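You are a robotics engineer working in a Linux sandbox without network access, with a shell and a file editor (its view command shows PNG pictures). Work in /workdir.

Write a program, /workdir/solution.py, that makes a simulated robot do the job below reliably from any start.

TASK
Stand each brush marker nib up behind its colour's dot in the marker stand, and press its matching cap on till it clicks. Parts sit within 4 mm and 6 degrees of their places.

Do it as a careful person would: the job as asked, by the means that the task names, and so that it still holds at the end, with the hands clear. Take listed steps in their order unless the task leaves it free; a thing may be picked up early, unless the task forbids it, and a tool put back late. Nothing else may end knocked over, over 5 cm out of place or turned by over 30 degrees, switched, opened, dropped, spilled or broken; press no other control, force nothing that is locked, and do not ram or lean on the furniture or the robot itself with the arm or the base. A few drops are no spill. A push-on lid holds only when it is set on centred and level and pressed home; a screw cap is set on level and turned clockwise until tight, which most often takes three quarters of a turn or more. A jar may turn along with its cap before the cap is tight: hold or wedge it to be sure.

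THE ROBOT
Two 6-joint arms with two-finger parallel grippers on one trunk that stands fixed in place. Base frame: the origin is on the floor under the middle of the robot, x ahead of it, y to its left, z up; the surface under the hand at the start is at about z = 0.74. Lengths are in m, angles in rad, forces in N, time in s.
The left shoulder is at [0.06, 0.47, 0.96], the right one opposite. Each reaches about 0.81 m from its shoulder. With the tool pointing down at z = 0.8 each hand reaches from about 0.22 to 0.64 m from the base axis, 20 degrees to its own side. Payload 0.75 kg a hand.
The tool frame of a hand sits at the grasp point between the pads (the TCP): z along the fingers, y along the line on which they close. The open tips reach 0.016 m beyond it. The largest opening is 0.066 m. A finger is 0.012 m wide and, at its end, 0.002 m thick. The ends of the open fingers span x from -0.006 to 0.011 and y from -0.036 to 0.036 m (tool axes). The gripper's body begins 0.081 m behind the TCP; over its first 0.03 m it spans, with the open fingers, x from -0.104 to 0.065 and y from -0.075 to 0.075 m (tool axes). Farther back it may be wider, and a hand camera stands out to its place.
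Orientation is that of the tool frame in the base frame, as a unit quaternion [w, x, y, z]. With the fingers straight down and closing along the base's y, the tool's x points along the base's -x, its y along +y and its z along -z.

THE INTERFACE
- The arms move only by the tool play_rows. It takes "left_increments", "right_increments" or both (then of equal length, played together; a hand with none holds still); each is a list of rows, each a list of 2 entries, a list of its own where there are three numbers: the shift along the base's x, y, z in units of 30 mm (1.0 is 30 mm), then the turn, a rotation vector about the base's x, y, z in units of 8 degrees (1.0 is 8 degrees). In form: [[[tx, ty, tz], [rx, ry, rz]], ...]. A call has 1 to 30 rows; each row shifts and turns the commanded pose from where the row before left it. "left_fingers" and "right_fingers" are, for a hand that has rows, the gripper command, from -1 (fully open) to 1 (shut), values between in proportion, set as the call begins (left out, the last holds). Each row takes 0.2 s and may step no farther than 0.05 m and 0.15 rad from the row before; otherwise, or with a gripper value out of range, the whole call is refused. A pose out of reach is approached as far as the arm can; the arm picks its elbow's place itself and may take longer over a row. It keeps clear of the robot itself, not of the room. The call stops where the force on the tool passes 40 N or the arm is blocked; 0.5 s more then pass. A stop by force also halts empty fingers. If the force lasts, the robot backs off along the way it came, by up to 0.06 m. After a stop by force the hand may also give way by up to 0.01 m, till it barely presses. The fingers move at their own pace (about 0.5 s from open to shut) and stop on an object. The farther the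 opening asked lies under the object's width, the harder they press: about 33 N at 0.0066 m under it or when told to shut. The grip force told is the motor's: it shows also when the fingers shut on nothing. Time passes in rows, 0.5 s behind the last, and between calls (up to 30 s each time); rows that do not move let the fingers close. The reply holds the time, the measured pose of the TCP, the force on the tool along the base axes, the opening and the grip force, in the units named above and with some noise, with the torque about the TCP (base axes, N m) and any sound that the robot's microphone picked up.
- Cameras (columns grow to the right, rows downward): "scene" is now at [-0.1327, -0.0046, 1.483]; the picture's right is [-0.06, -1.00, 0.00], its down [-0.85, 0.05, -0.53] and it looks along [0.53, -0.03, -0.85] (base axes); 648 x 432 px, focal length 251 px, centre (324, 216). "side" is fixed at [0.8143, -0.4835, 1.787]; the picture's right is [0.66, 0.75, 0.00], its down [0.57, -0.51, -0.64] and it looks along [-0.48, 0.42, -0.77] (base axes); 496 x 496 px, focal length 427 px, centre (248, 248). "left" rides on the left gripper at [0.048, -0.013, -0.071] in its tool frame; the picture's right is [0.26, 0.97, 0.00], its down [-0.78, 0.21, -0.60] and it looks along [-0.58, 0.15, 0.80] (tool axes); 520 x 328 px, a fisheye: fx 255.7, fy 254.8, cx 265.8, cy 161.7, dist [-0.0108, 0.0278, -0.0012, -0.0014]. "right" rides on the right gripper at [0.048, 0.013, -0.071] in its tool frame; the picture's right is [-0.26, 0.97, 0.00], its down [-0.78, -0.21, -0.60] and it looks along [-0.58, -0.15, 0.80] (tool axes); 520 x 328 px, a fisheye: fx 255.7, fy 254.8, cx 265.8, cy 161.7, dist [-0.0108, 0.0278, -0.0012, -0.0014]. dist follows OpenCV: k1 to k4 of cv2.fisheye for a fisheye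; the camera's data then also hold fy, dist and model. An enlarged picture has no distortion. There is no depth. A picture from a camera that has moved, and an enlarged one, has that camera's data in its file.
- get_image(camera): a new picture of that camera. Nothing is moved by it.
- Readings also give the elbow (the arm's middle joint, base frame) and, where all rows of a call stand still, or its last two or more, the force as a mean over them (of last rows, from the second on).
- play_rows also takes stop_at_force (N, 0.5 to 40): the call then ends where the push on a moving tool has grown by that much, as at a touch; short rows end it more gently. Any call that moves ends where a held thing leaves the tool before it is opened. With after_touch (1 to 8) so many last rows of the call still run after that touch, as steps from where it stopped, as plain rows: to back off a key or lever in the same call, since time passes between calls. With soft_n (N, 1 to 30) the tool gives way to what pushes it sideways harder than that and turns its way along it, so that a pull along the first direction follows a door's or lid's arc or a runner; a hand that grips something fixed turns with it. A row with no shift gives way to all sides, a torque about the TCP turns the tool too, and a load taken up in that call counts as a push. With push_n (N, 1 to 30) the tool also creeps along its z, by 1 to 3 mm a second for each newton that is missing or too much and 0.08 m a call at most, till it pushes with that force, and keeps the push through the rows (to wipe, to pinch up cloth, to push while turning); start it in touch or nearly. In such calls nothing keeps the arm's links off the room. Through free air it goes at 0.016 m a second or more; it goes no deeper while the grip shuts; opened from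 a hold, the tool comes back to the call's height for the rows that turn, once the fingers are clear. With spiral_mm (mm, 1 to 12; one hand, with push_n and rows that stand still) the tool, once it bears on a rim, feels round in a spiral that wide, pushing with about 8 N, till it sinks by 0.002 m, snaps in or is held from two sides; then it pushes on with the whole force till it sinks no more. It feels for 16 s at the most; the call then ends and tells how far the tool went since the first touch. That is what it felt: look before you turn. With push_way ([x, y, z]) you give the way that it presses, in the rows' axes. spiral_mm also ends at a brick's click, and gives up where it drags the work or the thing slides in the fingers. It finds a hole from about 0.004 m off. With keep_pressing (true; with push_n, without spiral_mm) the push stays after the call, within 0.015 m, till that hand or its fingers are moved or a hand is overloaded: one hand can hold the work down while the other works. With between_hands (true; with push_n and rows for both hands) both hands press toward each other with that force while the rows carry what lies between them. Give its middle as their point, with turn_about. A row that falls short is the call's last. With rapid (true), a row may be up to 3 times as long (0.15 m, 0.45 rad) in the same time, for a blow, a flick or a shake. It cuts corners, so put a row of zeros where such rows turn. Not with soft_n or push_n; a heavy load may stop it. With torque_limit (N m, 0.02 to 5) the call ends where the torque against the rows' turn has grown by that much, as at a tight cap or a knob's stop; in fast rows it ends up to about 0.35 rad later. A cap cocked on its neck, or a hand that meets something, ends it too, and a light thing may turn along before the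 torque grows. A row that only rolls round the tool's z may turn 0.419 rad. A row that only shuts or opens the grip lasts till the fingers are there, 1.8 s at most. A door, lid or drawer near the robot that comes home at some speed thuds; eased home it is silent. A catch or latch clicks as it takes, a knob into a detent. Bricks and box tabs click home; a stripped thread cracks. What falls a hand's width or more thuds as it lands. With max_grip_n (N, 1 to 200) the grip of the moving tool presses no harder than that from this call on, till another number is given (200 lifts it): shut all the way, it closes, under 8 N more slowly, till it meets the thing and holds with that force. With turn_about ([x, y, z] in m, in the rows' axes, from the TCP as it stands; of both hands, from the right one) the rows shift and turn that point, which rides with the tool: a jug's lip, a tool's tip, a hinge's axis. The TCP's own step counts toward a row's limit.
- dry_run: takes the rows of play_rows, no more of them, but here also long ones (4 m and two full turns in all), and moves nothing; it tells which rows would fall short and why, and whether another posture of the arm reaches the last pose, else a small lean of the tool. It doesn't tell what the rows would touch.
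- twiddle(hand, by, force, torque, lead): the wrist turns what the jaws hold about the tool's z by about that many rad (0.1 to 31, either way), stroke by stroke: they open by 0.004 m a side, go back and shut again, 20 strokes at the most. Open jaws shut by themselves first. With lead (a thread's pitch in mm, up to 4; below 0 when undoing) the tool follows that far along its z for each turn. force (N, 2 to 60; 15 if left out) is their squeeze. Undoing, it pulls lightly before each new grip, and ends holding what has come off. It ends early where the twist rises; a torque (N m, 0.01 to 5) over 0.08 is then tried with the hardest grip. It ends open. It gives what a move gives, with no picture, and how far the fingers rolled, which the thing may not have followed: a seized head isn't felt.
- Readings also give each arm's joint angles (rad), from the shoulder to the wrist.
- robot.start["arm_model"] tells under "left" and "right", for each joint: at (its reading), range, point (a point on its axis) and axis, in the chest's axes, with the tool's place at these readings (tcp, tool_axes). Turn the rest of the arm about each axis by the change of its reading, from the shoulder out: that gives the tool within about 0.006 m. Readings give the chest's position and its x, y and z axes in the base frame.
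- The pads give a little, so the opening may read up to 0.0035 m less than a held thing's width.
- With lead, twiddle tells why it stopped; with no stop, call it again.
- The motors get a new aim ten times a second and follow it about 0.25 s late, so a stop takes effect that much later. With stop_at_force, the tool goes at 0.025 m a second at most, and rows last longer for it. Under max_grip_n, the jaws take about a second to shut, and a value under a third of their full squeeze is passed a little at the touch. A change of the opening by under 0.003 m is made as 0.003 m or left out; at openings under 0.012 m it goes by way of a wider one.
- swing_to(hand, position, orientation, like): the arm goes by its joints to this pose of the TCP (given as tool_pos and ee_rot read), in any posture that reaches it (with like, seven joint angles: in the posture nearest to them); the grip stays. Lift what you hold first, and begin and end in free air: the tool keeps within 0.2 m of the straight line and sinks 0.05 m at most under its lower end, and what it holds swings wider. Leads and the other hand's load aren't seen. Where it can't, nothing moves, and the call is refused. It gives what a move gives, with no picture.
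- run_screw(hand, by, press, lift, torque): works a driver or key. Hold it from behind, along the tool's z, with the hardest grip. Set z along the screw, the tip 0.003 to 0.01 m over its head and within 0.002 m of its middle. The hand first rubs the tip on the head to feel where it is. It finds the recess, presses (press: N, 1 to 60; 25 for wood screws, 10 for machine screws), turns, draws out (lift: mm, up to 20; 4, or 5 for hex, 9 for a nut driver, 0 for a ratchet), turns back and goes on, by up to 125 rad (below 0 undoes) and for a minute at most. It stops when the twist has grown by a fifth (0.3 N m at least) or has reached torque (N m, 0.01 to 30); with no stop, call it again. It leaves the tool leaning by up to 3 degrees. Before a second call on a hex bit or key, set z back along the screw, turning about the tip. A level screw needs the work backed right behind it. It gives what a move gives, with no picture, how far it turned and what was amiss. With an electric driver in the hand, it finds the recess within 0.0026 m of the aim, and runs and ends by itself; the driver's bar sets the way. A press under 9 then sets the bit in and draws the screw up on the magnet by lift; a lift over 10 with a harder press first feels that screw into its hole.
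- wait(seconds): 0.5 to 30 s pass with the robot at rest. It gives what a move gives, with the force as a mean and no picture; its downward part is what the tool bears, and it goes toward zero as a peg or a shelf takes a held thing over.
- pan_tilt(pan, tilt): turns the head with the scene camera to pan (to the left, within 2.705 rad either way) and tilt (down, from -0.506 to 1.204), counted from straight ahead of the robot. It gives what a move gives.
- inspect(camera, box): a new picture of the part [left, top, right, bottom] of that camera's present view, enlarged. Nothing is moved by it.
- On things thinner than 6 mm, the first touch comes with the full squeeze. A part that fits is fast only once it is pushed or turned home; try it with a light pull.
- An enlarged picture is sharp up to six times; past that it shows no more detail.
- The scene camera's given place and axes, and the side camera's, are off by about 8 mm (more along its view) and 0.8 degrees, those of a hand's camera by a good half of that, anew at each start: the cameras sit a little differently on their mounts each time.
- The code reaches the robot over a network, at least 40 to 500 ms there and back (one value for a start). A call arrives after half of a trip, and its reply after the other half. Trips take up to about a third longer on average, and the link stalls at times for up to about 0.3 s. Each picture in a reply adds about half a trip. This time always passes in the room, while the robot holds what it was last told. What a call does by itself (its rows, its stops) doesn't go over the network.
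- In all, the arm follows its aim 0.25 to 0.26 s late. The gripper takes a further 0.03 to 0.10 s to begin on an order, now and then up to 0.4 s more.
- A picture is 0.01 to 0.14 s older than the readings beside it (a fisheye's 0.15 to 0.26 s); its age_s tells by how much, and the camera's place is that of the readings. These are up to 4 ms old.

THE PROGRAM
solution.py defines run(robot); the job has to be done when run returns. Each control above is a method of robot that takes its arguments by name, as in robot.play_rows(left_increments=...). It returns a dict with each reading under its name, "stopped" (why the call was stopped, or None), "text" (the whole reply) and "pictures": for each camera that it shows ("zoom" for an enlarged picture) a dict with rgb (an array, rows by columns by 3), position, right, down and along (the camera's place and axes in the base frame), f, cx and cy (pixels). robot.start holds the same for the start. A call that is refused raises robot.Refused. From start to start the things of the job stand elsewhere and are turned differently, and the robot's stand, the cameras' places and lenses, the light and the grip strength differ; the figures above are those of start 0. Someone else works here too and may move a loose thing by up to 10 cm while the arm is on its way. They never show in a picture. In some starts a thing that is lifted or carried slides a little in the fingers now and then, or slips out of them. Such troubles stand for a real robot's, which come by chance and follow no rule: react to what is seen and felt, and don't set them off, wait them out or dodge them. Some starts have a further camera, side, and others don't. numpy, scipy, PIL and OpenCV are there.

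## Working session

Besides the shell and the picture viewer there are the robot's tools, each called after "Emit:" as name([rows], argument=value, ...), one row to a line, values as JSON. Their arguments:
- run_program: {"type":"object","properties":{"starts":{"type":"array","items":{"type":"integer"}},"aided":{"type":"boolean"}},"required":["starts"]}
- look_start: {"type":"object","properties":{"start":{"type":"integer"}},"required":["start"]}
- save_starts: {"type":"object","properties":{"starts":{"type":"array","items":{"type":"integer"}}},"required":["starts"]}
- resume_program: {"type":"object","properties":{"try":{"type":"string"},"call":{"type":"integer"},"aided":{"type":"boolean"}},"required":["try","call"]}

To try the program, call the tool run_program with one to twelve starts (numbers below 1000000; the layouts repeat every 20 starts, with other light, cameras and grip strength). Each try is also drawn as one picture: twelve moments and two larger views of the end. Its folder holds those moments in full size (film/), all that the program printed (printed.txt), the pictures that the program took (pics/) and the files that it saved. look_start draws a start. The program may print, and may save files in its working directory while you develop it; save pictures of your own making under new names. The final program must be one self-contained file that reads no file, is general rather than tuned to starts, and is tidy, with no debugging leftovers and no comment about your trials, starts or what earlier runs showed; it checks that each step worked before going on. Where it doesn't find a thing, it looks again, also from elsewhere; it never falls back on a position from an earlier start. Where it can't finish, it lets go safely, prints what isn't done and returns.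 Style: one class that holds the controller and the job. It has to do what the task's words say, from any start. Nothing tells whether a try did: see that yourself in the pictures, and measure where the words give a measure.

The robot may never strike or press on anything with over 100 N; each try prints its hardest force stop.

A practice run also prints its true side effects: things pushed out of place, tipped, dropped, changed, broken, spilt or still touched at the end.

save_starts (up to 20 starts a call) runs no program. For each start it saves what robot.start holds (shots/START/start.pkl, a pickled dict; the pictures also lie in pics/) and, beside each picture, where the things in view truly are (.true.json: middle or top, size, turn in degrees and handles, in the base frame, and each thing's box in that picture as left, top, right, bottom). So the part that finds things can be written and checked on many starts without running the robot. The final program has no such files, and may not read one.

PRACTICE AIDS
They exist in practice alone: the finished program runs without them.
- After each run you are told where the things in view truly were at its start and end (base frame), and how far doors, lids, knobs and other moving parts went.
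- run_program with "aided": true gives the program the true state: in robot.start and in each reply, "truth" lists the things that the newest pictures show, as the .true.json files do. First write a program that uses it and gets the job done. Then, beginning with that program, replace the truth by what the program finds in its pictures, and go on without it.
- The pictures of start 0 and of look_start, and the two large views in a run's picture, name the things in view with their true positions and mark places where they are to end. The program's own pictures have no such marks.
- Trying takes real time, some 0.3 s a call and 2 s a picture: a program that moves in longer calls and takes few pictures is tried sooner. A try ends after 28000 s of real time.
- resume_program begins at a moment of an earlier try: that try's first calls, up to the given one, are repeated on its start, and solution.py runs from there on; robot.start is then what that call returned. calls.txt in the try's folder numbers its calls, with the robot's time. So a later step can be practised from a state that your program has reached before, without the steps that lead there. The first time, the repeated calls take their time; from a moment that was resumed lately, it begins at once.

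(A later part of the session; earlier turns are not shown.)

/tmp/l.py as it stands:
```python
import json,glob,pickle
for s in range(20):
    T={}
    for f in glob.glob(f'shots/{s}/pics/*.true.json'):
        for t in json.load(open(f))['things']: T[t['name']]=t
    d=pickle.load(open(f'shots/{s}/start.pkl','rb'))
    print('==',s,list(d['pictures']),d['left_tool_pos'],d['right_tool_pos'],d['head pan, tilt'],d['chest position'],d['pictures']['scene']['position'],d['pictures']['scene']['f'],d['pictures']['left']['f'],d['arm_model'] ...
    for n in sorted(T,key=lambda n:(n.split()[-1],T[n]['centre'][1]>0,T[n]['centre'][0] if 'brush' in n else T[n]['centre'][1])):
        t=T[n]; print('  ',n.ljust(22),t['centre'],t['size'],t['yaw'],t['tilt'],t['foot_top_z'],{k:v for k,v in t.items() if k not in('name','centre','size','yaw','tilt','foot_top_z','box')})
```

View /tmp/a.png

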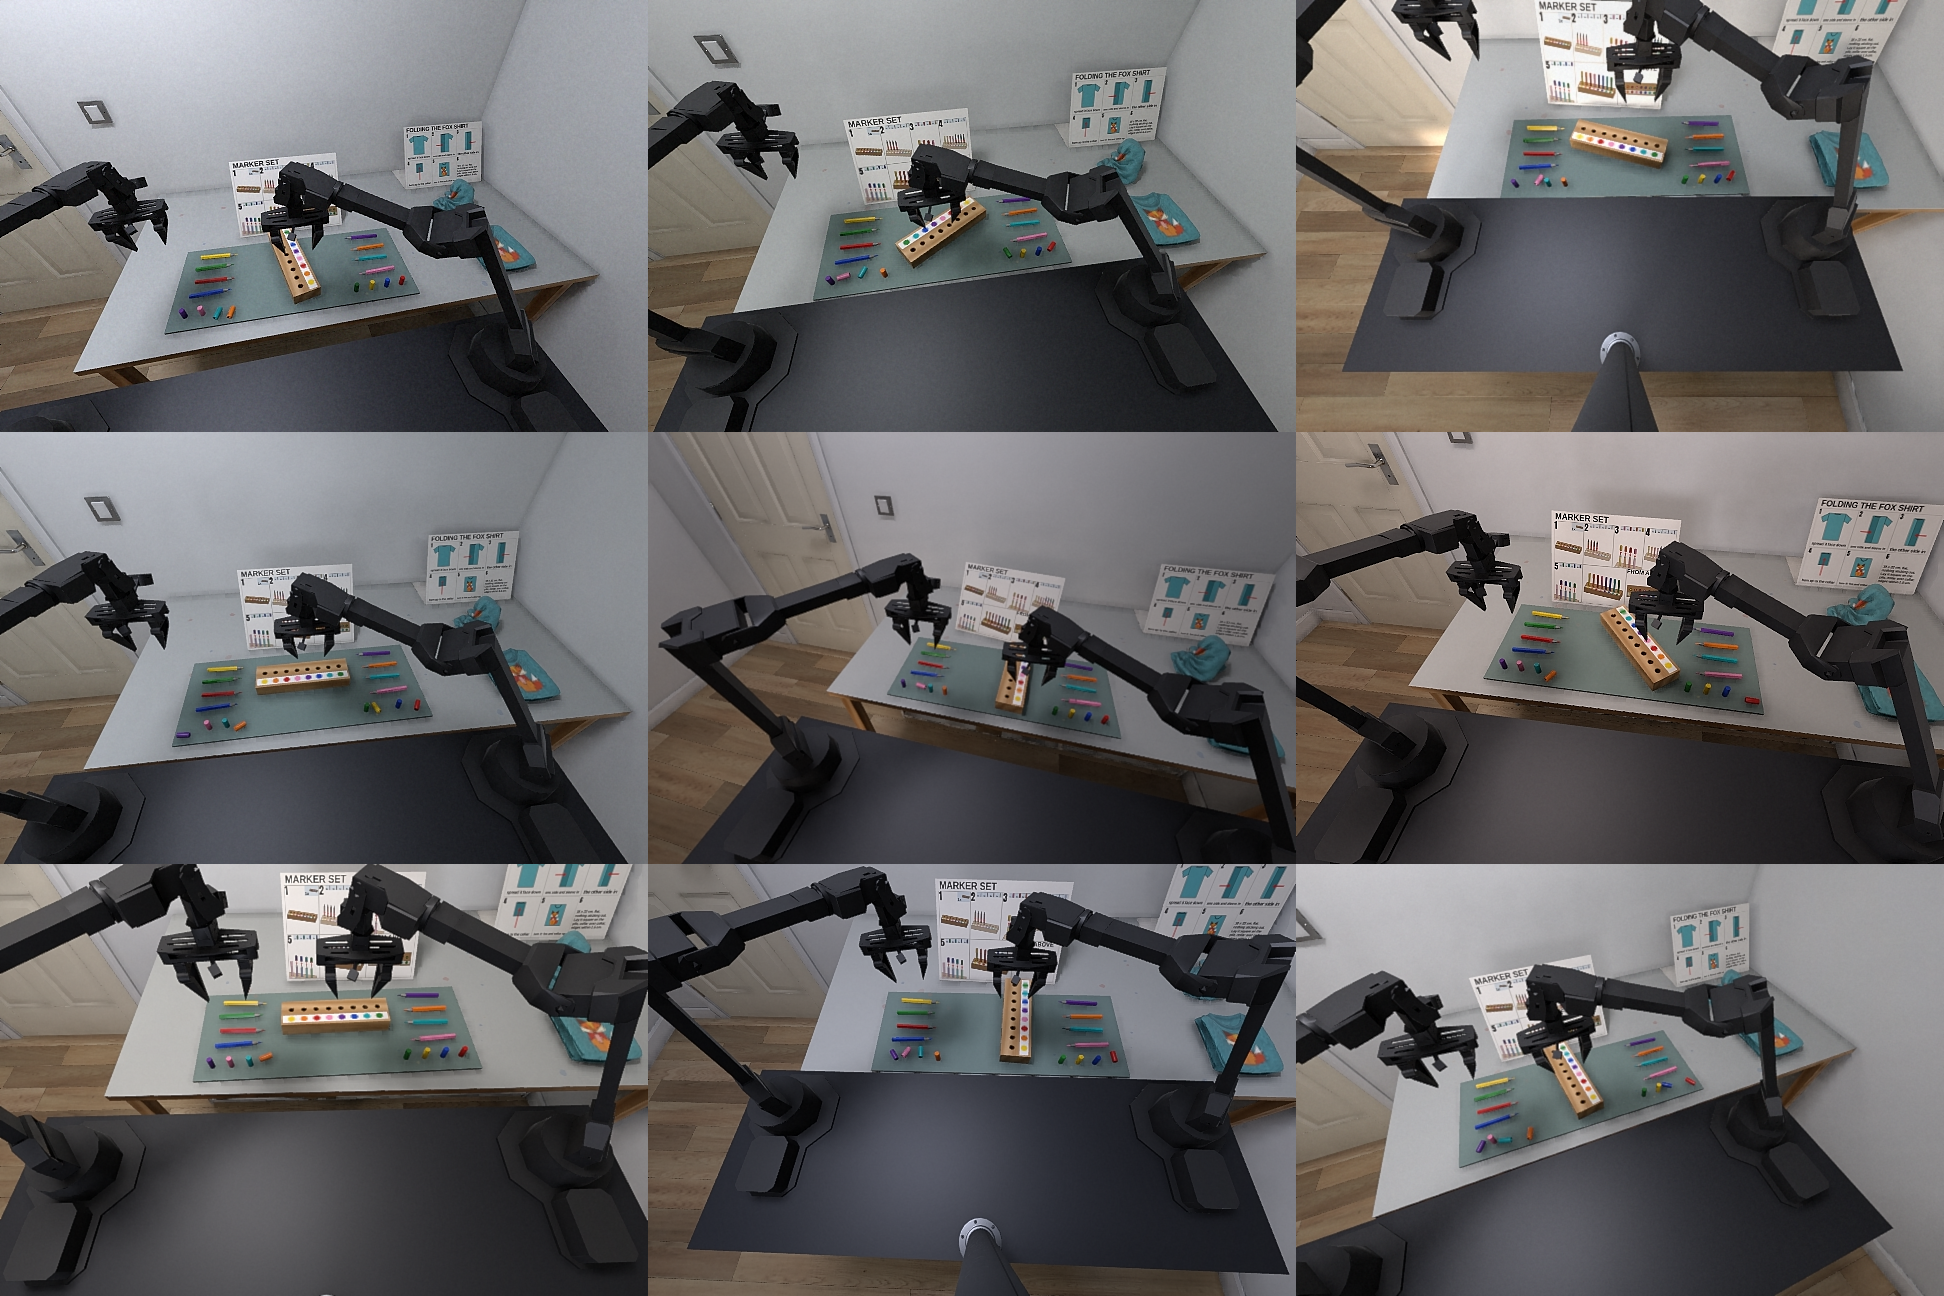

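```bash
cd /workdir; python3 /tmp/l.py > /tmp/all.txt; grep -E "==|stand" /tmp/all.txt | cut -c1-170; sed -n '153,400p' /tmp/all.txt | grep -E "==|cap|pink brush|purple brush|blue brush|yellow brush" | cut -c1-85 | sed 's/\[0.016, 0.016, 0.035\]//;s/\[0.012, 0.014, 0.132\]//' | awk '/==/{print "\n"$2; next}{printf "%s%s %s%s %s/%s | ", substr($1,1,3), ($2=="brush"?"M":""),$4,$5,$7,$8}'; python3 -c "
from PIL import Image
W=Image.new('RGB',(648*3,432*4))
for i in range(10):
    W.paste(Image.open(f'shots/{i+10}/pics/000_scene.png'),(648*(i%3),432*(i//3)))
W.save('/tmp/a.png')"
```

```text
== 0 ['scene', 'right', 'left', 'side'] [0.3583, 0.3206, 1.0303] [0.3492, -0.0454, 0.9729] [-0.061, 1.012] [0.0002, 0.0, 0.9599] [-0.1327 -0.0046  1.483 ] 251.0 255.7 [0.
   marker stand           [0.467, -0.017, 0.77] [0.31, 0.09, 0.044] -89.0 0 [0.748, 0.792] {}
== 1 ['scene', 'right', 'left', 'side'] [0.4278, 0.316, 1.0273] [0.3482, -0.0521, 1.0259] [-0.192, 0.695] [-0.0, -0.0, 0.9602] [-0.1155 -0.0178  1.51  ] 264.2 255.7 [0.06
   marker stand           [0.52, -0.031, 0.77] [0.31, 0.09, 0.044] 13.0 0 [0.748, 0.792] {}
== 2 ['scene', 'right', 'left', 'side'] [0.4284, 0.389, 1.0519] [0.2862, 0.0133, 0.9728] [-0.147, 0.906] [0.0, -0.0002, 0.96] [-0.1245 -0.0122  1.4892] 269.6 255.7 [0.06,
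   marker stand           [0.403, 0.006, 0.77] [0.31, 0.09, 0.044] 123.0 0 [0.748, 0.792] {}
== 3 ['scene', 'right', 'left', 'side'] [0.4327, 0.3661, 1.0712] [0.3487, -0.0488, 1.0231] [0.005, 1.178] [-0.0, -0.0001, 0.9599] [-1.4550e-01  3.0000e-04  1.4717e+00] 25
   marker stand           [0.408, 0.004, 0.77] [0.31, 0.09, 0.044] -107.0 0 [0.748, 0.792] {}
== 4 ['scene', 'right', 'left', 'side'] [0.3692, 0.3531, 1.0585] [0.3496, -0.0331, 1.0104] [-0.119, 0.798] [0.0, 0.0001, 0.96] [-0.1196 -0.0105  1.5005] 269.3 255.7 [0.06
   marker stand           [0.462, 0.001, 0.77] [0.31, 0.09, 0.044] -89.0 0 [0.748, 0.792] {}
== 5 ['scene', 'right', 'left', 'side'] [0.3328, 0.2538, 1.0634] [0.3498, -0.028, 0.9727] [0.237, 0.759] [-0.0001, -0.0001, 0.9599] [-0.1194  0.0211  1.5041] 256.7 255.7 
   marker stand           [0.54, 0.004, 0.77] [0.31, 0.09, 0.044] -3.0 0 [0.748, 0.792] {}
== 6 ['scene', 'right', 'left', 'side'] [0.3729, 0.3598, 1.0011] [0.3498, -0.022, 0.9726] [0.138, 0.881] [0.0001, -0.0, 0.96] [-0.1246  0.0113  1.4934] 307.2 255.7 [0.06,
   marker stand           [0.495, 0.033, 0.77] [0.31, 0.09, 0.044] 38.0 0 [0.748, 0.792] {}
== 7 ['scene', 'right', 'left', 'side'] [0.3097, 0.1713, 1.0681] [0.3445, -0.0729, 1.0324] [-0.019, 1.019] [-0.0, -0.0002, 0.9599] [-0.1331 -0.0015  1.4825] 316.6 255.7 [
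   marker stand           [0.516, -0.046, 0.77] [0.31, 0.09, 0.044] -88.0 0 [0.748, 0.792] {}
== 8 ['scene', 'right', 'left', 'side'] [0.3679, 0.1981, 1.0018] [0.3435, -0.0751, 0.9741] [0.035, 1.126] [0.0001, 0.0, 0.9602] [-0.1413  0.0023  1.475 ] 268.8 255.7 [0.0
   marker stand           [0.42, -0.106, 0.77] [0.31, 0.09, 0.044] -4.0 0 [0.748, 0.792] {}
== 9 ['scene', 'right', 'left', 'side'] [0.3104, 0.17, 1.0585] [0.2831, -0.0553, 1.0404] [-0.36, 0.911] [0.0, 0.0, 0.9598] [-0.1308 -0.0286  1.4909] 261.3 255.7 [0.06, 0.
   marker stand           [0.464, -0.068, 0.77] [0.31, 0.09, 0.044] 9.0 0 [0.748, 0.792] {}
== 10 ['scene', 'right', 'left', 'side'] [0.3242, 0.3986, 1.0903] [0.2851, 0.0282, 0.9713] [-0.075, 0.838] [-0.0001, -0.0002, 0.9602] [-0.1214 -0.0064  1.497 ] 320.6 255.
   marker stand           [0.516, 0.066, 0.77] [0.31, 0.09, 0.044] -91.0 0 [0.748, 0.792] {}
== 11 ['scene', 'right', 'left', 'side'] [0.3359, 0.2499, 1.0702] [0.3405, -0.0894, 0.9732] [-0.084, 0.815] [0.0001, 0.0001, 0.96] [-0.1202 -0.0073  1.4991] 335.6 255.7 [
   marker stand           [0.564, -0.059, 0.77] [0.31, 0.09, 0.044] -91.0 0 [0.748, 0.792] {}
== 12 ['scene', 'right', 'left', 'side'] [0.3123, 0.1662, 1.0659] [0.3371, -0.1029, 1.0148] [-0.419, 0.88] [-0.0001, -0.0001, 0.9601] [-0.1309 -0.0339  1.4935] 241.7 255.
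   marker stand           [0.417, -0.055, 0.77] [0.31, 0.09, 0.044] 7.0 0 [0.748, 0.792] {}
== 13 ['scene', 'right', 'left', 'side'] [0.3689, 0.2521, 1.0022] [0.341, -0.0894, 1.0336] [-0.194, 1.004] [0.0, -0.0, 0.96] [-0.1333 -0.0145  1.4837] 270.4 255.7 [0.06, 
   marker stand           [0.466, -0.024, 0.77] [0.31, 0.09, 0.044] -60.0 0 [0.748, 0.792] {}
== 14 ['scene', 'right', 'left', 'side'] [0.3112, 0.1679, 1.0936] [0.2827, -0.0567, 1.0472] [-0.377, 1.065] [0.0001, 0.0001, 0.96] [-0.1414 -0.026   1.4793] 249.2 255.7 [
   marker stand           [0.451, -0.035, 0.77] [0.31, 0.09, 0.044] -180.0 0 [0.748, 0.792] {}
== 15 ['scene', 'right', 'left', 'side'] [0.3577, 0.2943, 1.1006] [0.2841, -0.0459, 1.051] [0.103, 0.853] [-0.0001, -0.0002, 0.9601] [-0.1226  0.0087  1.4957] 327.1 255.7
   marker stand           [0.566, 0.031, 0.77] [0.31, 0.09, 0.044] -91.0 0 [0.748, 0.792] {}
== 16 ['scene', 'right', 'left', 'side'] [0.3779, 0.4641, 1.09] [0.2854, 0.0253, 0.9726] [-0.178, 0.967] [0.0001, -0.0, 0.9599] [-0.1306 -0.0137  1.4864] 292.5 255.7 [0.0
   marker stand           [0.453, 0.075, 0.77] [0.31, 0.09, 0.044] 29.0 0 [0.748, 0.792] {}
== 17 ['scene', 'right', 'left', 'side'] [0.3912, 0.3651, 1.057] [0.3497, -0.0306, 0.9717] [0.246, 0.979] [0.0002, -0.0001, 0.9598] [-0.1325  0.0187  1.4856] 292.4 255.7 
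   marker stand           [0.514, 0.0, 0.77] [0.31, 0.09, 0.044] -92.0 0 [0.748, 0.792] {}
== 18 ['scene', 'right', 'left', 'side'] [0.3529, 0.2239, 1.0577] [0.3442, -0.0745, 1.0358] [-0.049, 1.087] [-0.0001, -0.0001, 0.9599] [-0.1382 -0.0033  1.4777] 287.4 255
   marker stand           [0.507, -0.014, 0.77] [0.31, 0.09, 0.044] -89.0 0 [0.748, 0.792] {}
== 19 ['scene', 'right', 'left', 'side'] [0.4049, 0.3513, 1.0003] [0.2818, -0.0588, 1.0462] [0.066, 1.03] [0.0001, 0.0002, 0.9599] [-0.134   0.0049  1.4817] 311.9 255.7 [
   marker stand           [0.568, 0.0, 0.77] [0.31, 0.09, 0.044] -90.0 0 [0.748, 0.792] {}

9
red [0.309,-0.448, 28.0/90 | blu [0.324,-0.365, 49.0/90 | yel [0.318,-0.329, 89.0/0 | ora [0.31,0.101, -14.0/90 | tea [0.314,0.174, 70.0/90 | pin [0.325,0.207, 89.0/0 | pur [0.319,0.243, 146.0/90 | pinM [0.379,-0.367, 71.0/90 | purM [0.551,-0.361, 66.0/90 | bluM [0.393,0.191, 114.0/90 | yelM [0.551,0.181, 109.0/90 | 
10
red [0.366,-0.278, 89.0/0 | blu [0.363,-0.245, 122.0/90 | yel [0.349,-0.172, 174.0/90 | ora [0.361,0.28, -54.0/90 | tea [0.363,0.326, -123.0/90 | pin [0.375,0.362, 89.0/0 | pur [0.376,0.414, 89.0/0 | pinM [0.429,-0.212, 69.0/90 | purM [0.601,-0.207, 64.0/90 | bluM [0.443,0.346, 115.0/90 | yelM [0.601,0.336, 110.0/90 | 
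11
red [0.414,-0.403, 89.0/0 | blu [0.415,-0.351, 89.0/0 | yel [0.415,-0.299, 89.0/0 | ora [0.441,0.121, -144.0/90 | tea [0.423,0.185, 89.0/0 | pin [0.435,0.246, 6.0/90 | pur [0.424,0.289, 89.0/0 | pinM [0.476,-0.337, 69.0/90 | purM [0.648,-0.332, 63.0/90 | bluM [0.492,0.221, 115.0/90 | yelM [0.65,0.211, 110.0/90 | 
12
red [0.273,-0.437, 90.0/0 | blu [0.273,-0.385, 90.0/0 | yel [0.273,-0.333, 90.0/0 | ora [0.269,0.099, 90.0/0 | tea [0.269,0.151, 90.0/0 | pin [0.288,0.185, -21.0/90 | pur [0.268,0.255, 90.0/0 | pinM [0.334,-0.37, 70.0/90 | purM [0.506,-0.36, 65.0/90 | bluM [0.337,0.188, 119.0/90 | yelM [0.495,0.182, 114.0/90 | 
13
red [0.327,-0.391, 90.0/0 | blu [0.327,-0.339, 90.0/0 | yel [0.321,-0.27, 45.0/90 | ora [0.328,0.169, 102.0/90 | tea [0.314,0.203, 95.0/90 | pin [0.323,0.249, 90.0/0 | pur [0.323,0.301, 90.0/0 | pinM [0.388,-0.324, 73.0/90 | purM [0.56,-0.315, 68.0/90 | bluM [0.392,0.234, 114.0/90 | yelM [0.55,0.227, 109.0/90 | 
14
red [0.316,-0.435, 90.0/0 | blu [0.322,-0.366, 45.0/90 | yel [0.315,-0.331, 90.0/0 | ora [0.311,0.101, 90.0/0 | tea [0.31,0.153, 90.0/0 | pin [0.31,0.205, 90.0/0 | pur [0.31,0.257, 90.0/0 | pinM [0.377,-0.367, 76.0/90 | purM [0.548,-0.358, 71.0/90 | bluM [0.379,0.191, 115.0/90 | yelM [0.537,0.184, 109.0/90 | 
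15
red [0.412,-0.312, 89.0/0 | blu [0.413,-0.26, 89.0/0 | yel [0.418,-0.218, 121.0/90 | ora [0.425,0.224, 89.0/0 | tea [0.442,0.266, -173.0/90 | pin [0.441,0.331, -113.0/90 | pur [0.429,0.38, 89.0/0 | pinM [0.475,-0.246, 68.0/90 | purM [0.647,-0.242, 63.0/90 | bluM [0.496,0.312, 114.0/90 | yelM [0.654,0.3, 109.0/90 | 
16
red [0.33,-0.31, 91.0/0 | blu [0.321,-0.27, -31.0/90 | yel [0.338,-0.216, 7.0/90 | ora [0.316,0.226, 91.0/0 | tea [0.313,0.295, -132.0/90 | pin [0.314,0.33, 91.0/0 | pur [0.312,0.382, 91.0/0 | pinM [0.39,-0.241, 81.0/90 | purM [0.561,-0.229, 75.0/90 | bluM [0.382,0.317, 110.0/90 | yelM [0.541,0.313, 104.0/90 | 
17
red [0.377,-0.328, -77.0/90 | blu [0.361,-0.29, 88.0/0 | yel [0.366,-0.22, 29.0/90 | ora [0.374,0.194, 88.0/0 | tea [0.396,0.263, -50.0/90 | pin [0.377,0.298, 88.0/0 | pur [0.378,0.35, 88.0/0 | pinM [0.423,-0.277, 68.0/90 | purM [0.595,-0.274, 63.0/90 | bluM [0.445,0.281, 114.0/90 | yelM [0.603,0.268, 109.0/90 | 
18
red [0.379,-0.381, -42.0/90 | blu [0.365,-0.31, 91.0/0 | yel [0.365,-0.258, 91.0/0 | ora [0.359,0.174, 91.0/0 | tea [0.359,0.226, 91.0/0 | pin [0.341,0.257, -112.0/90 | pur [0.357,0.33, 91.0/0 | pinM [0.427,-0.295, 70.0/90 | purM [0.598,-0.284, 65.0/90 | bluM [0.427,0.264, 116.0/90 | yelM [0.585,0.258, 111.0/90 | 
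19
red [0.423,-0.346, 90.0/0 | blu [0.423,-0.294, 90.0/0 | yel [0.423,-0.242, 90.0/0 | ora [0.423,0.19, 90.0/0 | tea [0.44,0.23, -161.0/90 | pin [0.441,0.285, 170.0/90 | pur [0.423,0.346, 90.0/0 | pinM [0.485,-0.279, 69.0/90 | purM [0.656,-0.271, 64.0/90 | bluM [0.491,0.279, 116.0/90 | yelM [0.65,0.271, 111.0/90 | 
```

View /tmp/a.png

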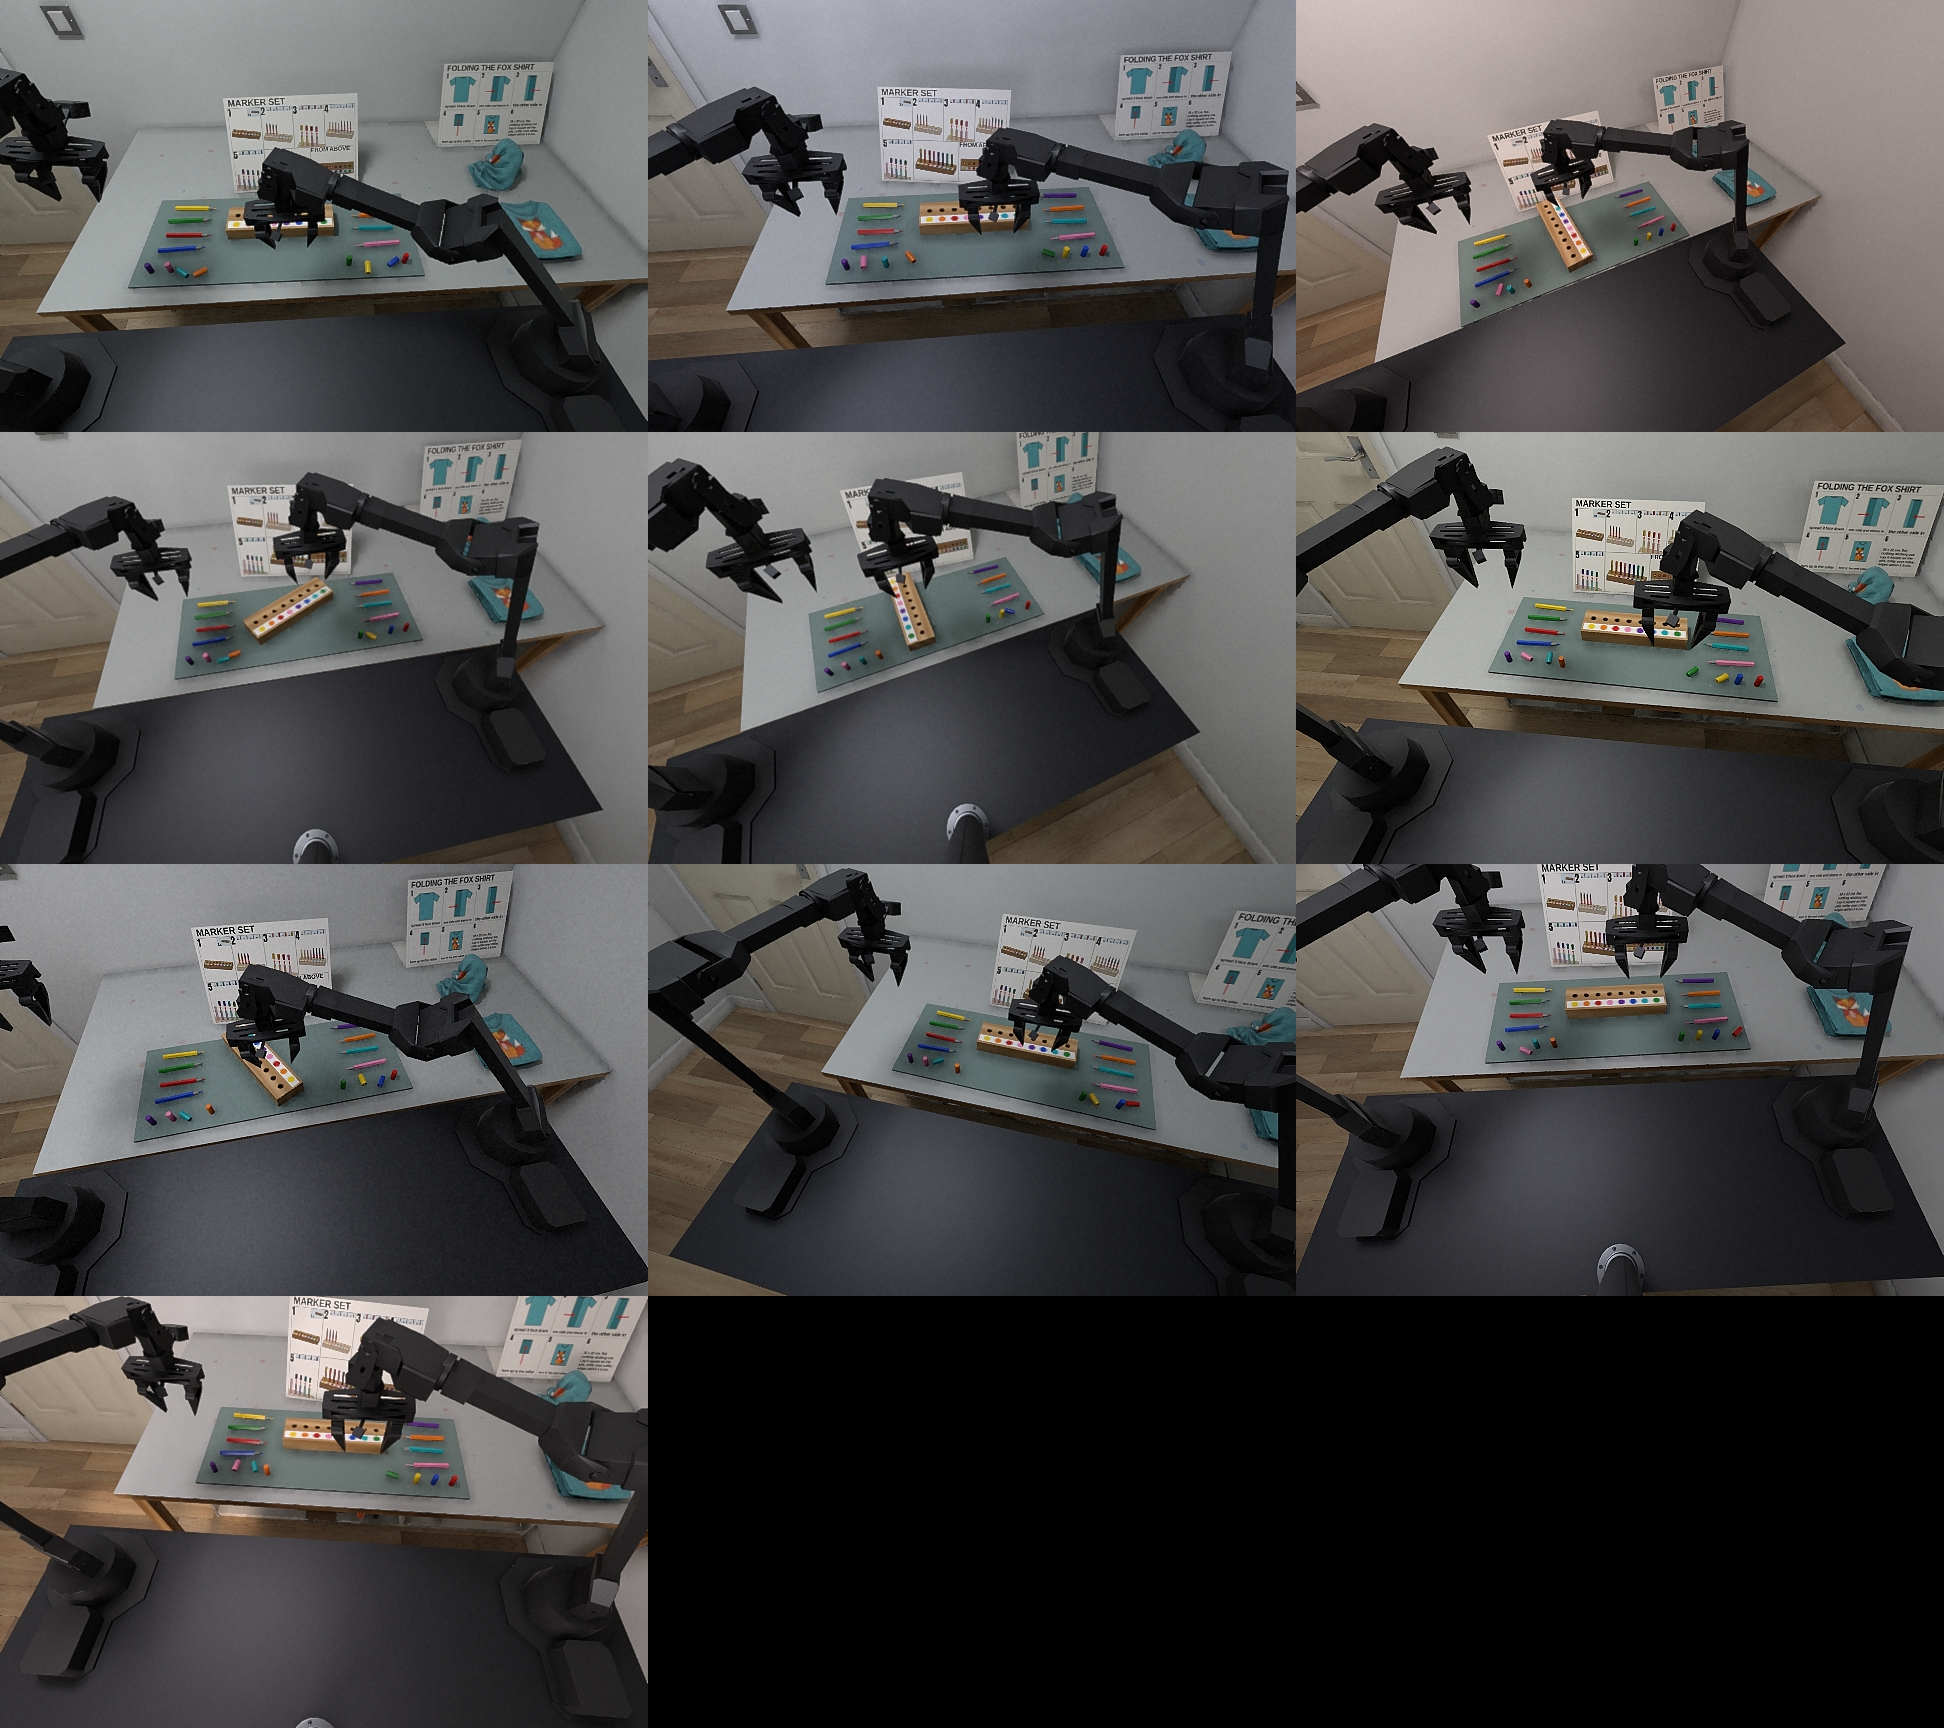

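```bash
cd /workdir; cat > solution.py <<'E'
import numpy as np, time, pickle, os
def show(r):
    print(r['text']); print([k for k in r], {c:{a:(b if a!='rgb' else b.shape) for a,b in p.items()} for c,p in r.get('pictures',{}).items()})
def run(robot):
    print(os.getcwd(), [m for m in dir(robot) if not m.startswith('_')])
    t=time.time()
    r=robot.play_rows(right_increments=[[[0,-0.8,0.0],[0,0,0]]]*10); show(r); print('T',time.time()-t)
    r=robot.inspect(camera='scene',box=[255,50,395,160]); show(r); print('T',time.time()-t)
    r=robot.inspect(camera='scene',box=[266,142,374,214]); show(r); print('T',time.time()-t)
    r=robot.inspect(camera='scene',box=[190,155,298,227]); print('T',time.time()-t)
    r=robot.play_rows(right_increments=[[[0,0,-0.4],[0,0,0]]]*10,left_increments=[[[0.1,-0.3,-0.6],[0,0,0]]]*10); show(r); print('T',time.time()-t)
    r=robot.get_image(camera='right'); show(r); print('T',time.time()-t)
    r=robot.inspect(camera='right',box=[130,0,390,164]); show(r); print('T',time.time()-t)
    r=robot.inspect(camera='right',box=[0,0,520,328]); show(r); print('T',time.time()-t)
    r=robot.get_image(camera='left'); print('T',time.time()-t)
    r=robot.inspect(camera='left',box=[100,0,360,164]); show(r); print('T',time.time()-t)
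    r=robot.dry_run(right_increments=[[[15,0,0],[0,0,0]]]); show(r)
    r=robot.wait(seconds=10); show(r); print('T',time.time()-t)
    print(r.get('truth'))
E
```

```text
(no output)
```

Emit:
run_program(starts=[0], aided=true)

```text
start 0: the program ran to its end; ended at 17 s after 12 calls; force stops 0; side effects: none; picture: runs/002_start0/film.png
truly, at the start (base frame, m): marker stand middle [0.467, -0.017, 0.77], turned -89.0 degrees; yellow brush marker middle [0.542, 0.256, 0.754], turned 112.0 degrees; orange brush marker middle [0.502, -0.296, 0.754], turned 69.0 degrees; red brush marker middle [0.434, 0.253, 0.754], turned 113.0 degrees; pink brush marker middle [0.39, -0.298, 0.754], turned 71.0 degrees; purple brush marker middle [0.562, -0.286, 0.754], turned 66.0 degrees; blue brush marker middle [0.384, 0.26, 0.754], turned 117.0 degrees; teal brush marker middle [0.45, -0.289, 0.754], turned 67.0 degrees; green brush marker middle [0.492, 0.262, 0.754], turned 115.0 degrees; yellow marker cap middle [0.322, -0.249, 0.756], turned -71.0 degrees; orange marker cap middle [0.318, 0.169, 0.765], turned 91.0 degrees; red marker cap middle [0.33, -0.366, 0.765], turned 91.0 degrees; pink marker cap middle [0.315, 0.273, 0.765], turned 91.0 degrees; purple marker cap middle [0.314, 0.325, 0.765], turned 91.0 degrees; blue marker cap middle [0.329, -0.314, 0.765], turned 91.0 degrees; teal marker cap middle [0.317, 0.221, 0.765], turned 91.0 degrees
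truly, at the end (base frame, m): marker stand middle [0.467, -0.017, 0.77], turned -89.0 degrees; yellow brush marker middle [0.542, 0.256, 0.754], turned 112.0 degrees; orange brush marker middle [0.502, -0.296, 0.754], turned 69.0 degrees; red brush marker middle [0.434, 0.253, 0.754], turned 113.0 degrees; pink brush marker middle [0.39, -0.298, 0.754], turned 71.0 degrees; purple brush marker middle [0.562, -0.286, 0.754], turned 66.0 degrees; blue brush marker middle [0.384, 0.26, 0.754], turned 117.0 degrees; teal brush marker middle [0.45, -0.289, 0.754], turned 67.0 degrees; green brush marker middle [0.492, 0.262, 0.754], turned 115.0 degrees; yellow marker cap middle [0.322, -0.249, 0.756], turned -71.0 degrees; orange marker cap middle [0.318, 0.169, 0.765], turned 91.0 degrees; red marker cap middle [0.33, -0.366, 0.765], turned 91.0 degrees; pink marker cap middle [0.315, 0.273, 0.765], turned 91.0 degrees; purple marker cap middle [0.314, 0.325, 0.765], turned 91.0 degrees; blue marker cap middle [0.329, -0.314, 0.765], turned 91.0 degrees; teal marker cap middle [0.317, 0.221, 0.765], turned 91.0 degrees
es', 'right_elbow', 'chest position', 'chest axes', 'head pan, tilt', 'truth', 'pictures'] {}
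T 10.769112586975098
[{'name': 'marker stand', 'centre': [0.467, -0.017, 0.77], 'size': [0.31, 0.09, 0.044], 'yaw': -89.0, 'tilt': 0, 'foot_top_z': [0.748, 0.792]}, {'name': 'yellow brush marker', 'centre': [0.542, 0.256, 0.754], 'size': [0.012, 0.014, 0.132], 'yaw': 112.0, 'tilt': 90, 'foot_top_z': [0.748, 0.76]}, {'name': 'orange brush marker', 'centre': [0.502, -0.296, 0.754], 'size': [0.012, 0.014, 0.132], 'yaw': 69.0, 'tilt': 90, 'foot_top_z': [0.748, 0.76]}, {'name': 'red brush marker', 'centre': [0.434, 0.253, 0.754], 'size': [0.012, 0.014, 0.132], 'yaw': 113.0, 'tilt': 90, 'foot_top_z': [0.748, 0.76]}, {'name': 'pink brush marker', 'centre': [0.39, -0.298, 0.754], 'size': [0.012, 0.014, 0.132], 'yaw': 71.0, 'tilt': 90, 'foot_top_z': [0.748, 0.76]}, {'name': 'purple brush marker', 'centre': [0.562, -0.286, 0.754], 'size': [0.012, 0.014, 0.132], 'yaw': 66.0, 'tilt': 90, 'foot_top_z': [0.748, 0.76]}, {'name': 'blue brush marker', 'centre': [0.384, 0.26, 0.754], 'size': [0.012, 0.014, 0.132], 'yaw': 117.0, 'tilt': 90, 'foot_top_z': [0.748, 0.76]}, {'name': 'teal brush marker', 'centre': [0.45, -0.289, 0.754], 'size': [0.012, 0.014, 0.132], 'yaw': 67.0, 'tilt': 90, 'foot_top_z': [0.748, 0.76]}, {'name': 'green brush marker', 'centre': [0.492, 0.262, 0.754], 'size': [0.012, 0.014, 0.132], 'yaw': 115.0, 'tilt': 90, 'foot_top_z': [0.748, 0.76]}, {'name': 'yellow marker cap', 'centre': [0.322, -0.249, 0.756], 'size': [0.016, 0.016, 0.035], 'yaw': -71.0, 'tilt': 90, 'foot_top_z': [0.748, 0.764]}, {'name': 'orange marker cap', 'centre': [0.318, 0.169, 0.765], 'size': [0.016, 0.016, 0.035], 'yaw': 91.0, 'tilt': 0, 'foot_top_z': [0.748, 0.783]}, {'name': 'red marker cap', 'centre': [0.33, -0.366, 0.765], 'size': [0.016, 0.016, 0.035], 'yaw': 91.0, 'tilt': 0, 'foot_top_z': [0.748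, 0.783]}, {'name': 'pink marker cap', 'centre': [0.315, 0.273, 0.765], 'size': [0.016, 0.016, 0.035], 'yaw': 91.0, 'tilt': 0, 'foot_top_z': [0.748, 0.783]}, {'name': 'purple marker cap', 'centre': [0.314, 0.325, 0.765], 'size': [0.016, 0.016, 0.035], 'yaw': 91.0, 'tilt': 0, 'foot_top_z': [0.748, 0.783]}, {'name': 'blue marker cap', 'centre': [0.329, -0.314, 0.765], 'size': [0.016, 0.016, 0.035], 'yaw': 91.0, 'tilt': 0, 'foot_top_z': [0.748, 0.783]}, {'name': 'teal marker cap', 'centre': [0.317, 0.221, 0.765], 'size': [0.016, 0.016, 0.035], 'yaw': 91.0, 'tilt': 0, 'foot_top_z': [0.748, 0.783]}]
```

```bash
cd /workdir; ls -R runs/002_start0; cat runs/002_start0/calls.txt; cut -c1-900 runs/002_start0/printed.txt | grep -vE "^(left_|right_|chest|head)" | head -70; head -24 runs/002_start0/printed.txt | cut -c1-200
```

```text
runs/002_start0:
calls.txt
film
film.png
pics
printed.txt
solution.py

runs/002_start0/film:
00_0s.png
01_0s.png
02_6s.png
03_6s.png
04_6s.png
05_6s.png
06_17s.png
07_17s.png
08_17s.png
09_17s.png
10_17s.png
11_17s.png

runs/002_start0/pics:
000_left.json
000_left.png
000_right.json
000_right.png
000_scene.json
000_scene.png
000_side.json
000_side.png
002_zoom.json
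002_zoom.png
003_zoom.json
003_zoom.png
004_zoom.json
004_zoom.png
007_right.json
007_right.png
008_zoom.json
008_zoom.png
009_zoom.json
009_zoom.png
010_left.json
010_left.png
011_zoom.json
011_zoom.png
1 2.6 s play_rows
2 2.7 s inspect
3 2.9 s inspect
4 3.0 s inspect
5 5.7 s play_rows
6 5.8 s get_image
7 6.0 s inspect
8 6.2 s inspect
9 6.3 s get_image
10 6.5 s inspect
11 6.7 s dry_run
12 17.3 s wait
/workdir/runs/002_start0 ['Refused', 'start']
time: 2.6
right joints allow a turn about the tool's z of: [2.443, -3.491]
['stopped', 'text', 'time', 'left_tool_pos', 'left_ee_rot', 'left_force', 'left_moment', 'left_finger_gap', 'left_finger_force', 'left_joint angles', 'left_elbow', 'right_tool_pos', 'right_ee_rot', 'right_force', 'right_moment', 'right_finger_gap', 'right_finger_force', 'right_joint angles', 'right_elbow', "right joints allow a turn about the tool's z of", 'chest position', 'chest axes', 'head pan, tilt', 'truth', 'pictures'] {}
T 1.4098668098449707
3.93 times; it has an f, cx and cy of its own
['stopped', 'text', '3.93 times; it has an f, cx and cy of its own', 'truth', 'pictures'] {'zoom': {'position': array([-0.1327, -0.0046,  1.483 ]), 'right': array([-0.0617, -0.9981,  0.    ]), 'down': array([-0.8463,  0.0523, -0.5302]), 'along': array([ 0.5292, -0.0327, -0.8479]), 'f': 985.9, 'cx': 320.1, 'cy': 651.9, 'age_s': 0.039, 'rgb': (432, 648, 3)}}
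T 1.8141772747039795
6.00 times; it has an f, cx and cy of its own
['stopped', 'text', '6.00 times; it has an f, cx and cy of its own', 'truth', 'pictures'] {'zoom': {'position': array([-0.1327, -0.0046,  1.483 ]), 'right': array([-0.0617, -0.9981,  0.    ]), 'down': array([-0.8463,  0.0523, -0.5302]), 'along': array([ 0.5292, -0.0327, -0.8479]), 'f': 1506.3, 'cx': 348.0, 'cy': 444.0, 'age_s': 0.031, 'rgb': (432, 648, 3)}}
T 2.143120288848877
T 2.466418981552124
time: 5.7
left joints allow a turn about the tool's z of: [3.665, -2.443]
right joints allow a turn about the tool's z of: [2.443, -3.491]
['stopped', 'text', 'time', 'left_tool_pos', 'left_ee_rot', 'left_force', 'left_moment', 'left_finger_gap', 'left_finger_force', 'left_joint angles', 'left_elbow', 'right_tool_pos', 'right_ee_rot', 'right_force', 'right_moment', 'right_finger_gap', 'right_finger_force', 'right_joint angles', 'right_elbow', "left joints allow a turn about the tool's z of", "right joints allow a turn about the tool's z of", 'chest position', 'chest axes', 'head pan, tilt', 'truth', 'pictures'] {}
T 3.7291226387023926
taken
['stopped', 'text', 'taken', 'truth', 'pictures'] {'right': {'position': array([ 0.2997, -0.2724,  0.9337]), 'right': array([ 0.2464,  0.9691, -0.0029]), 'down': array([ 0.7778, -0.196 ,  0.5972]), 'along': array([ 0.5782, -0.1494, -0.8021]), 'f': 255.7, 'cx': 265.8, 'cy': 161.7, 'fy': 254.8, 'dist': array([-0.0108,  0.0278, -0.0012, -0.0014]), 'model': 'fisheye', 'age_s': 0.174, 'rgb': (328, 520, 3)}}
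T 4.312919616699219
1.55 times; it has an f, cx and cy of its own
['stopped', 'text', '1.55 times; it has an f, cx and cy of its own', 'truth', 'pictures'] {'zoom': {'position': array([ 0.2997, -0.2724,  0.9337]), 'right': array([ 0.2464,  0.9691, -0.0028]), 'down': array([ 0.7777, -0.1961,  0.5973]), 'along': array([ 0.5783, -0.1493, -0.802 ]), 'f': 395.6, 'cx': 274.0, 'cy': 421.6, 'age_s': 0.201, 'rgb': (520, 520, 3)}}
T 4.734410047531128
0.47 times; it has an f, cx and cy of its own
['stopped', 'text', '0.47 times; it has an f, cx and cy of its own', 'truth', 'pictures'] {'zoom': {'position': array([ 0.2997, -0.2724,  0.9336]), 'right': array([ 0.2464,  0.9691, -0.0028]), 'down': array([ 0.7777, -0.196 ,  0.5973]), 'along': array([ 0.5783, -0.1493, -0.8021]), 'f': 121.3, 'cx': 259.8, 'cy': 259.8, 'age_s': 0.17, 'rgb': (520, 520, 3)}}
T 5.168178081512451
T 5.597478866577148
1.50 times; it has an f, cx and cy of its own
['stopped', 'text', '1.50 times; it has an f, cx and cy of its own', 'truth', 'pictures'] {'zoom': {'position': array([0.3401, 0.2237, 0.9208]), 'right': array([-0.259 ,  0.9657,  0.0185]), 'down': array([0.7869, 0.1998, 0.5839]), 'along': array([ 0.5603,  0.1658, -0.8116]), 'f': 384.7, 'cx': 346.1, 'cy': 427.3, 'age_s': 0.238, 'rgb': (520, 520, 3)}}
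T 6.009485721588135
right hand would fall short: row 1 (row 1: the arm is stretched; short by 0.171 m and 0.0 rad; no clear posture reaches the last pose from here)
['stopped', 'text', 'right hand would fall short', 'truth', 'pictures'] {}
time: 17.3
['stopped', 'text', 'time', 'left_tool_pos', 'left_ee_rot', 'left_force', 'left_mean force', 'left_moment', 'left_finger_gap', 'left_finger_force', 'left_joint angles', 'left_elbow', 'right_tool_pos', 'right_ee_rot', 'right_force', 'right_mean force', 'right_moment', 'right_finger_gap', 'right_finger_force', 'right_joint angles', 'right_elbow', 'chest position', 'chest axes', 'head pan, tilt', 'truth', 'pictures'] {}
T 10.769112586975098
[{'name': 'marker stand', 'centre': [0.467, -0.017, 0.77], 'size': [0.31, 0.09, 0.044], 'yaw': -89.0, 'tilt': 0, 'foot_top_z': [0.748, 0.792]}, {'name': 'yellow brush marker', 'centre': [0.542, 0.256, 0.754], 'size': [0.012, 0.014, 0.132], 'yaw': 112.0, 'tilt': 90, 'foot_top_z': [0.748, 0.76]}, {'name': 'orange brush marker', 'centre': [0.502, -0.296, 0.754], 'size': [0.012, 0.014, 0.132], 'yaw': 69.0, 'tilt': 90, 'foot_top_z': [0.748, 0.76]}, {'name': 'red brush marker', 'centre': [0.434, 0.253, 0.754], 'size': [0.012, 0.014, 0.132], 'yaw': 113.0, 'tilt': 90, 'foot_top_z': [0.748, 0.76]}, {'name': 'pink brush marker', 'centre': [0.39, -0.298, 0.754], 'size': [0.012, 0.014, 0.132], 'yaw': 71.0, 'tilt': 90, 'foot_top_z': [0.748, 0.76]}, {'name': 'purple brush marker', 'centre': [0.562, -0.286, 0.754], 'size': [0.012, 0.014, 0.132], 'yaw': 66.0, 'tilt': 90, 'foot_top_z': [0.748, 0.76]}, {'
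/workdir/runs/002_start0 ['Refused', 'start']
time: 2.6
left_tool_pos: [0.3582, 0.3206, 1.0303]
left_ee_rot: [-0.009, 0.0, 1.0, 0.004]
left_force: [1.5, 0.2, 0.1]
left_moment: [0.01, 0.02, 0.04]
left_finger_gap: 0.066
left_finger_force: 0.0
left_joint angles: [0.464, -0.066, 0.0, 1.749, 0.0, 1.48, 0.464]
left_elbow: [0.095, 0.4522, 1.2628]
right_tool_pos: [0.3485, -0.2829, 0.9754]
right_ee_rot: [-0.007, -0.003, 1.0, -0.006]
right_force: [3.2, 3.0, 0.6]
right_moment: [-0.02, 0.04, -0.05]
right_finger_gap: 0.066
right_finger_force: 0.1
right_joint angles: [0.576, 0.0, 0.0, 1.857, -0.002, 1.304, 0.569]
right_elbow: [0.1099, -0.4369, 1.2601]
right joints allow a turn about the tool's z of: [2.443, -3.491]
chest position: [0.0002, 0.0, 0.9599]
chest axes: [[1.0, 0.0, 0.0], [0.0, 1.0, 0.0], [0.0, 0.0, 1.0]]
head pan, tilt: [-0.061, 1.012]
['stopped', 'text', 'time', 'left_tool_pos', 'left_ee_rot', 'left_force', 'left_moment', 'left_finger_gap', 'left_finger_force', 'left_joint angles', 'left_elbow', 'right_tool_pos', 'right_ee_rot', 'r
T 1.4098668098449707
```

```bash
cd /workdir; mkdir -p dev; cat > dev/mont.py <<'E'
import sys
from PIL import Image, ImageDraw
def mont(files,out='/tmp/a.png',cols=3,scale=1.0):
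    ims=[Image.open(f).convert('RGB') for f in files]
    if scale!=1: ims=[i.resize((int(i.width*scale),int(i.height*scale)),Image.LANCZOS) for i in ims]
    w=max(i.width for i in ims);h=max(i.height for i in ims)
    W=Image.new('RGB',(w*min(cols,len(ims)),h*((len(ims)+cols-1)//cols)))
    d=ImageDraw.Draw(W)
    for k,i in enumerate(ims):
        W.paste(i,(w*(k%cols),h*(k//cols))); d.text((w*(k%cols)+3,h*(k//cols)+2),files[k].split('/')[-1],fill=(255,255,0))
    W.save(out)
if __name__=='__main__':
    mont(sys.argv[3:],cols=int(sys.argv[1]),scale=float(sys.argv[2]))
E
cd runs/002_start0/pics; python3 ../../../dev/mont.py 3 1 002_zoom.png 003_zoom.png 004_zoom.png 007_right.png 008_zoom.png 009_zoom.png 010_left.png 011_zoom.png
```

```text
(no output)
```

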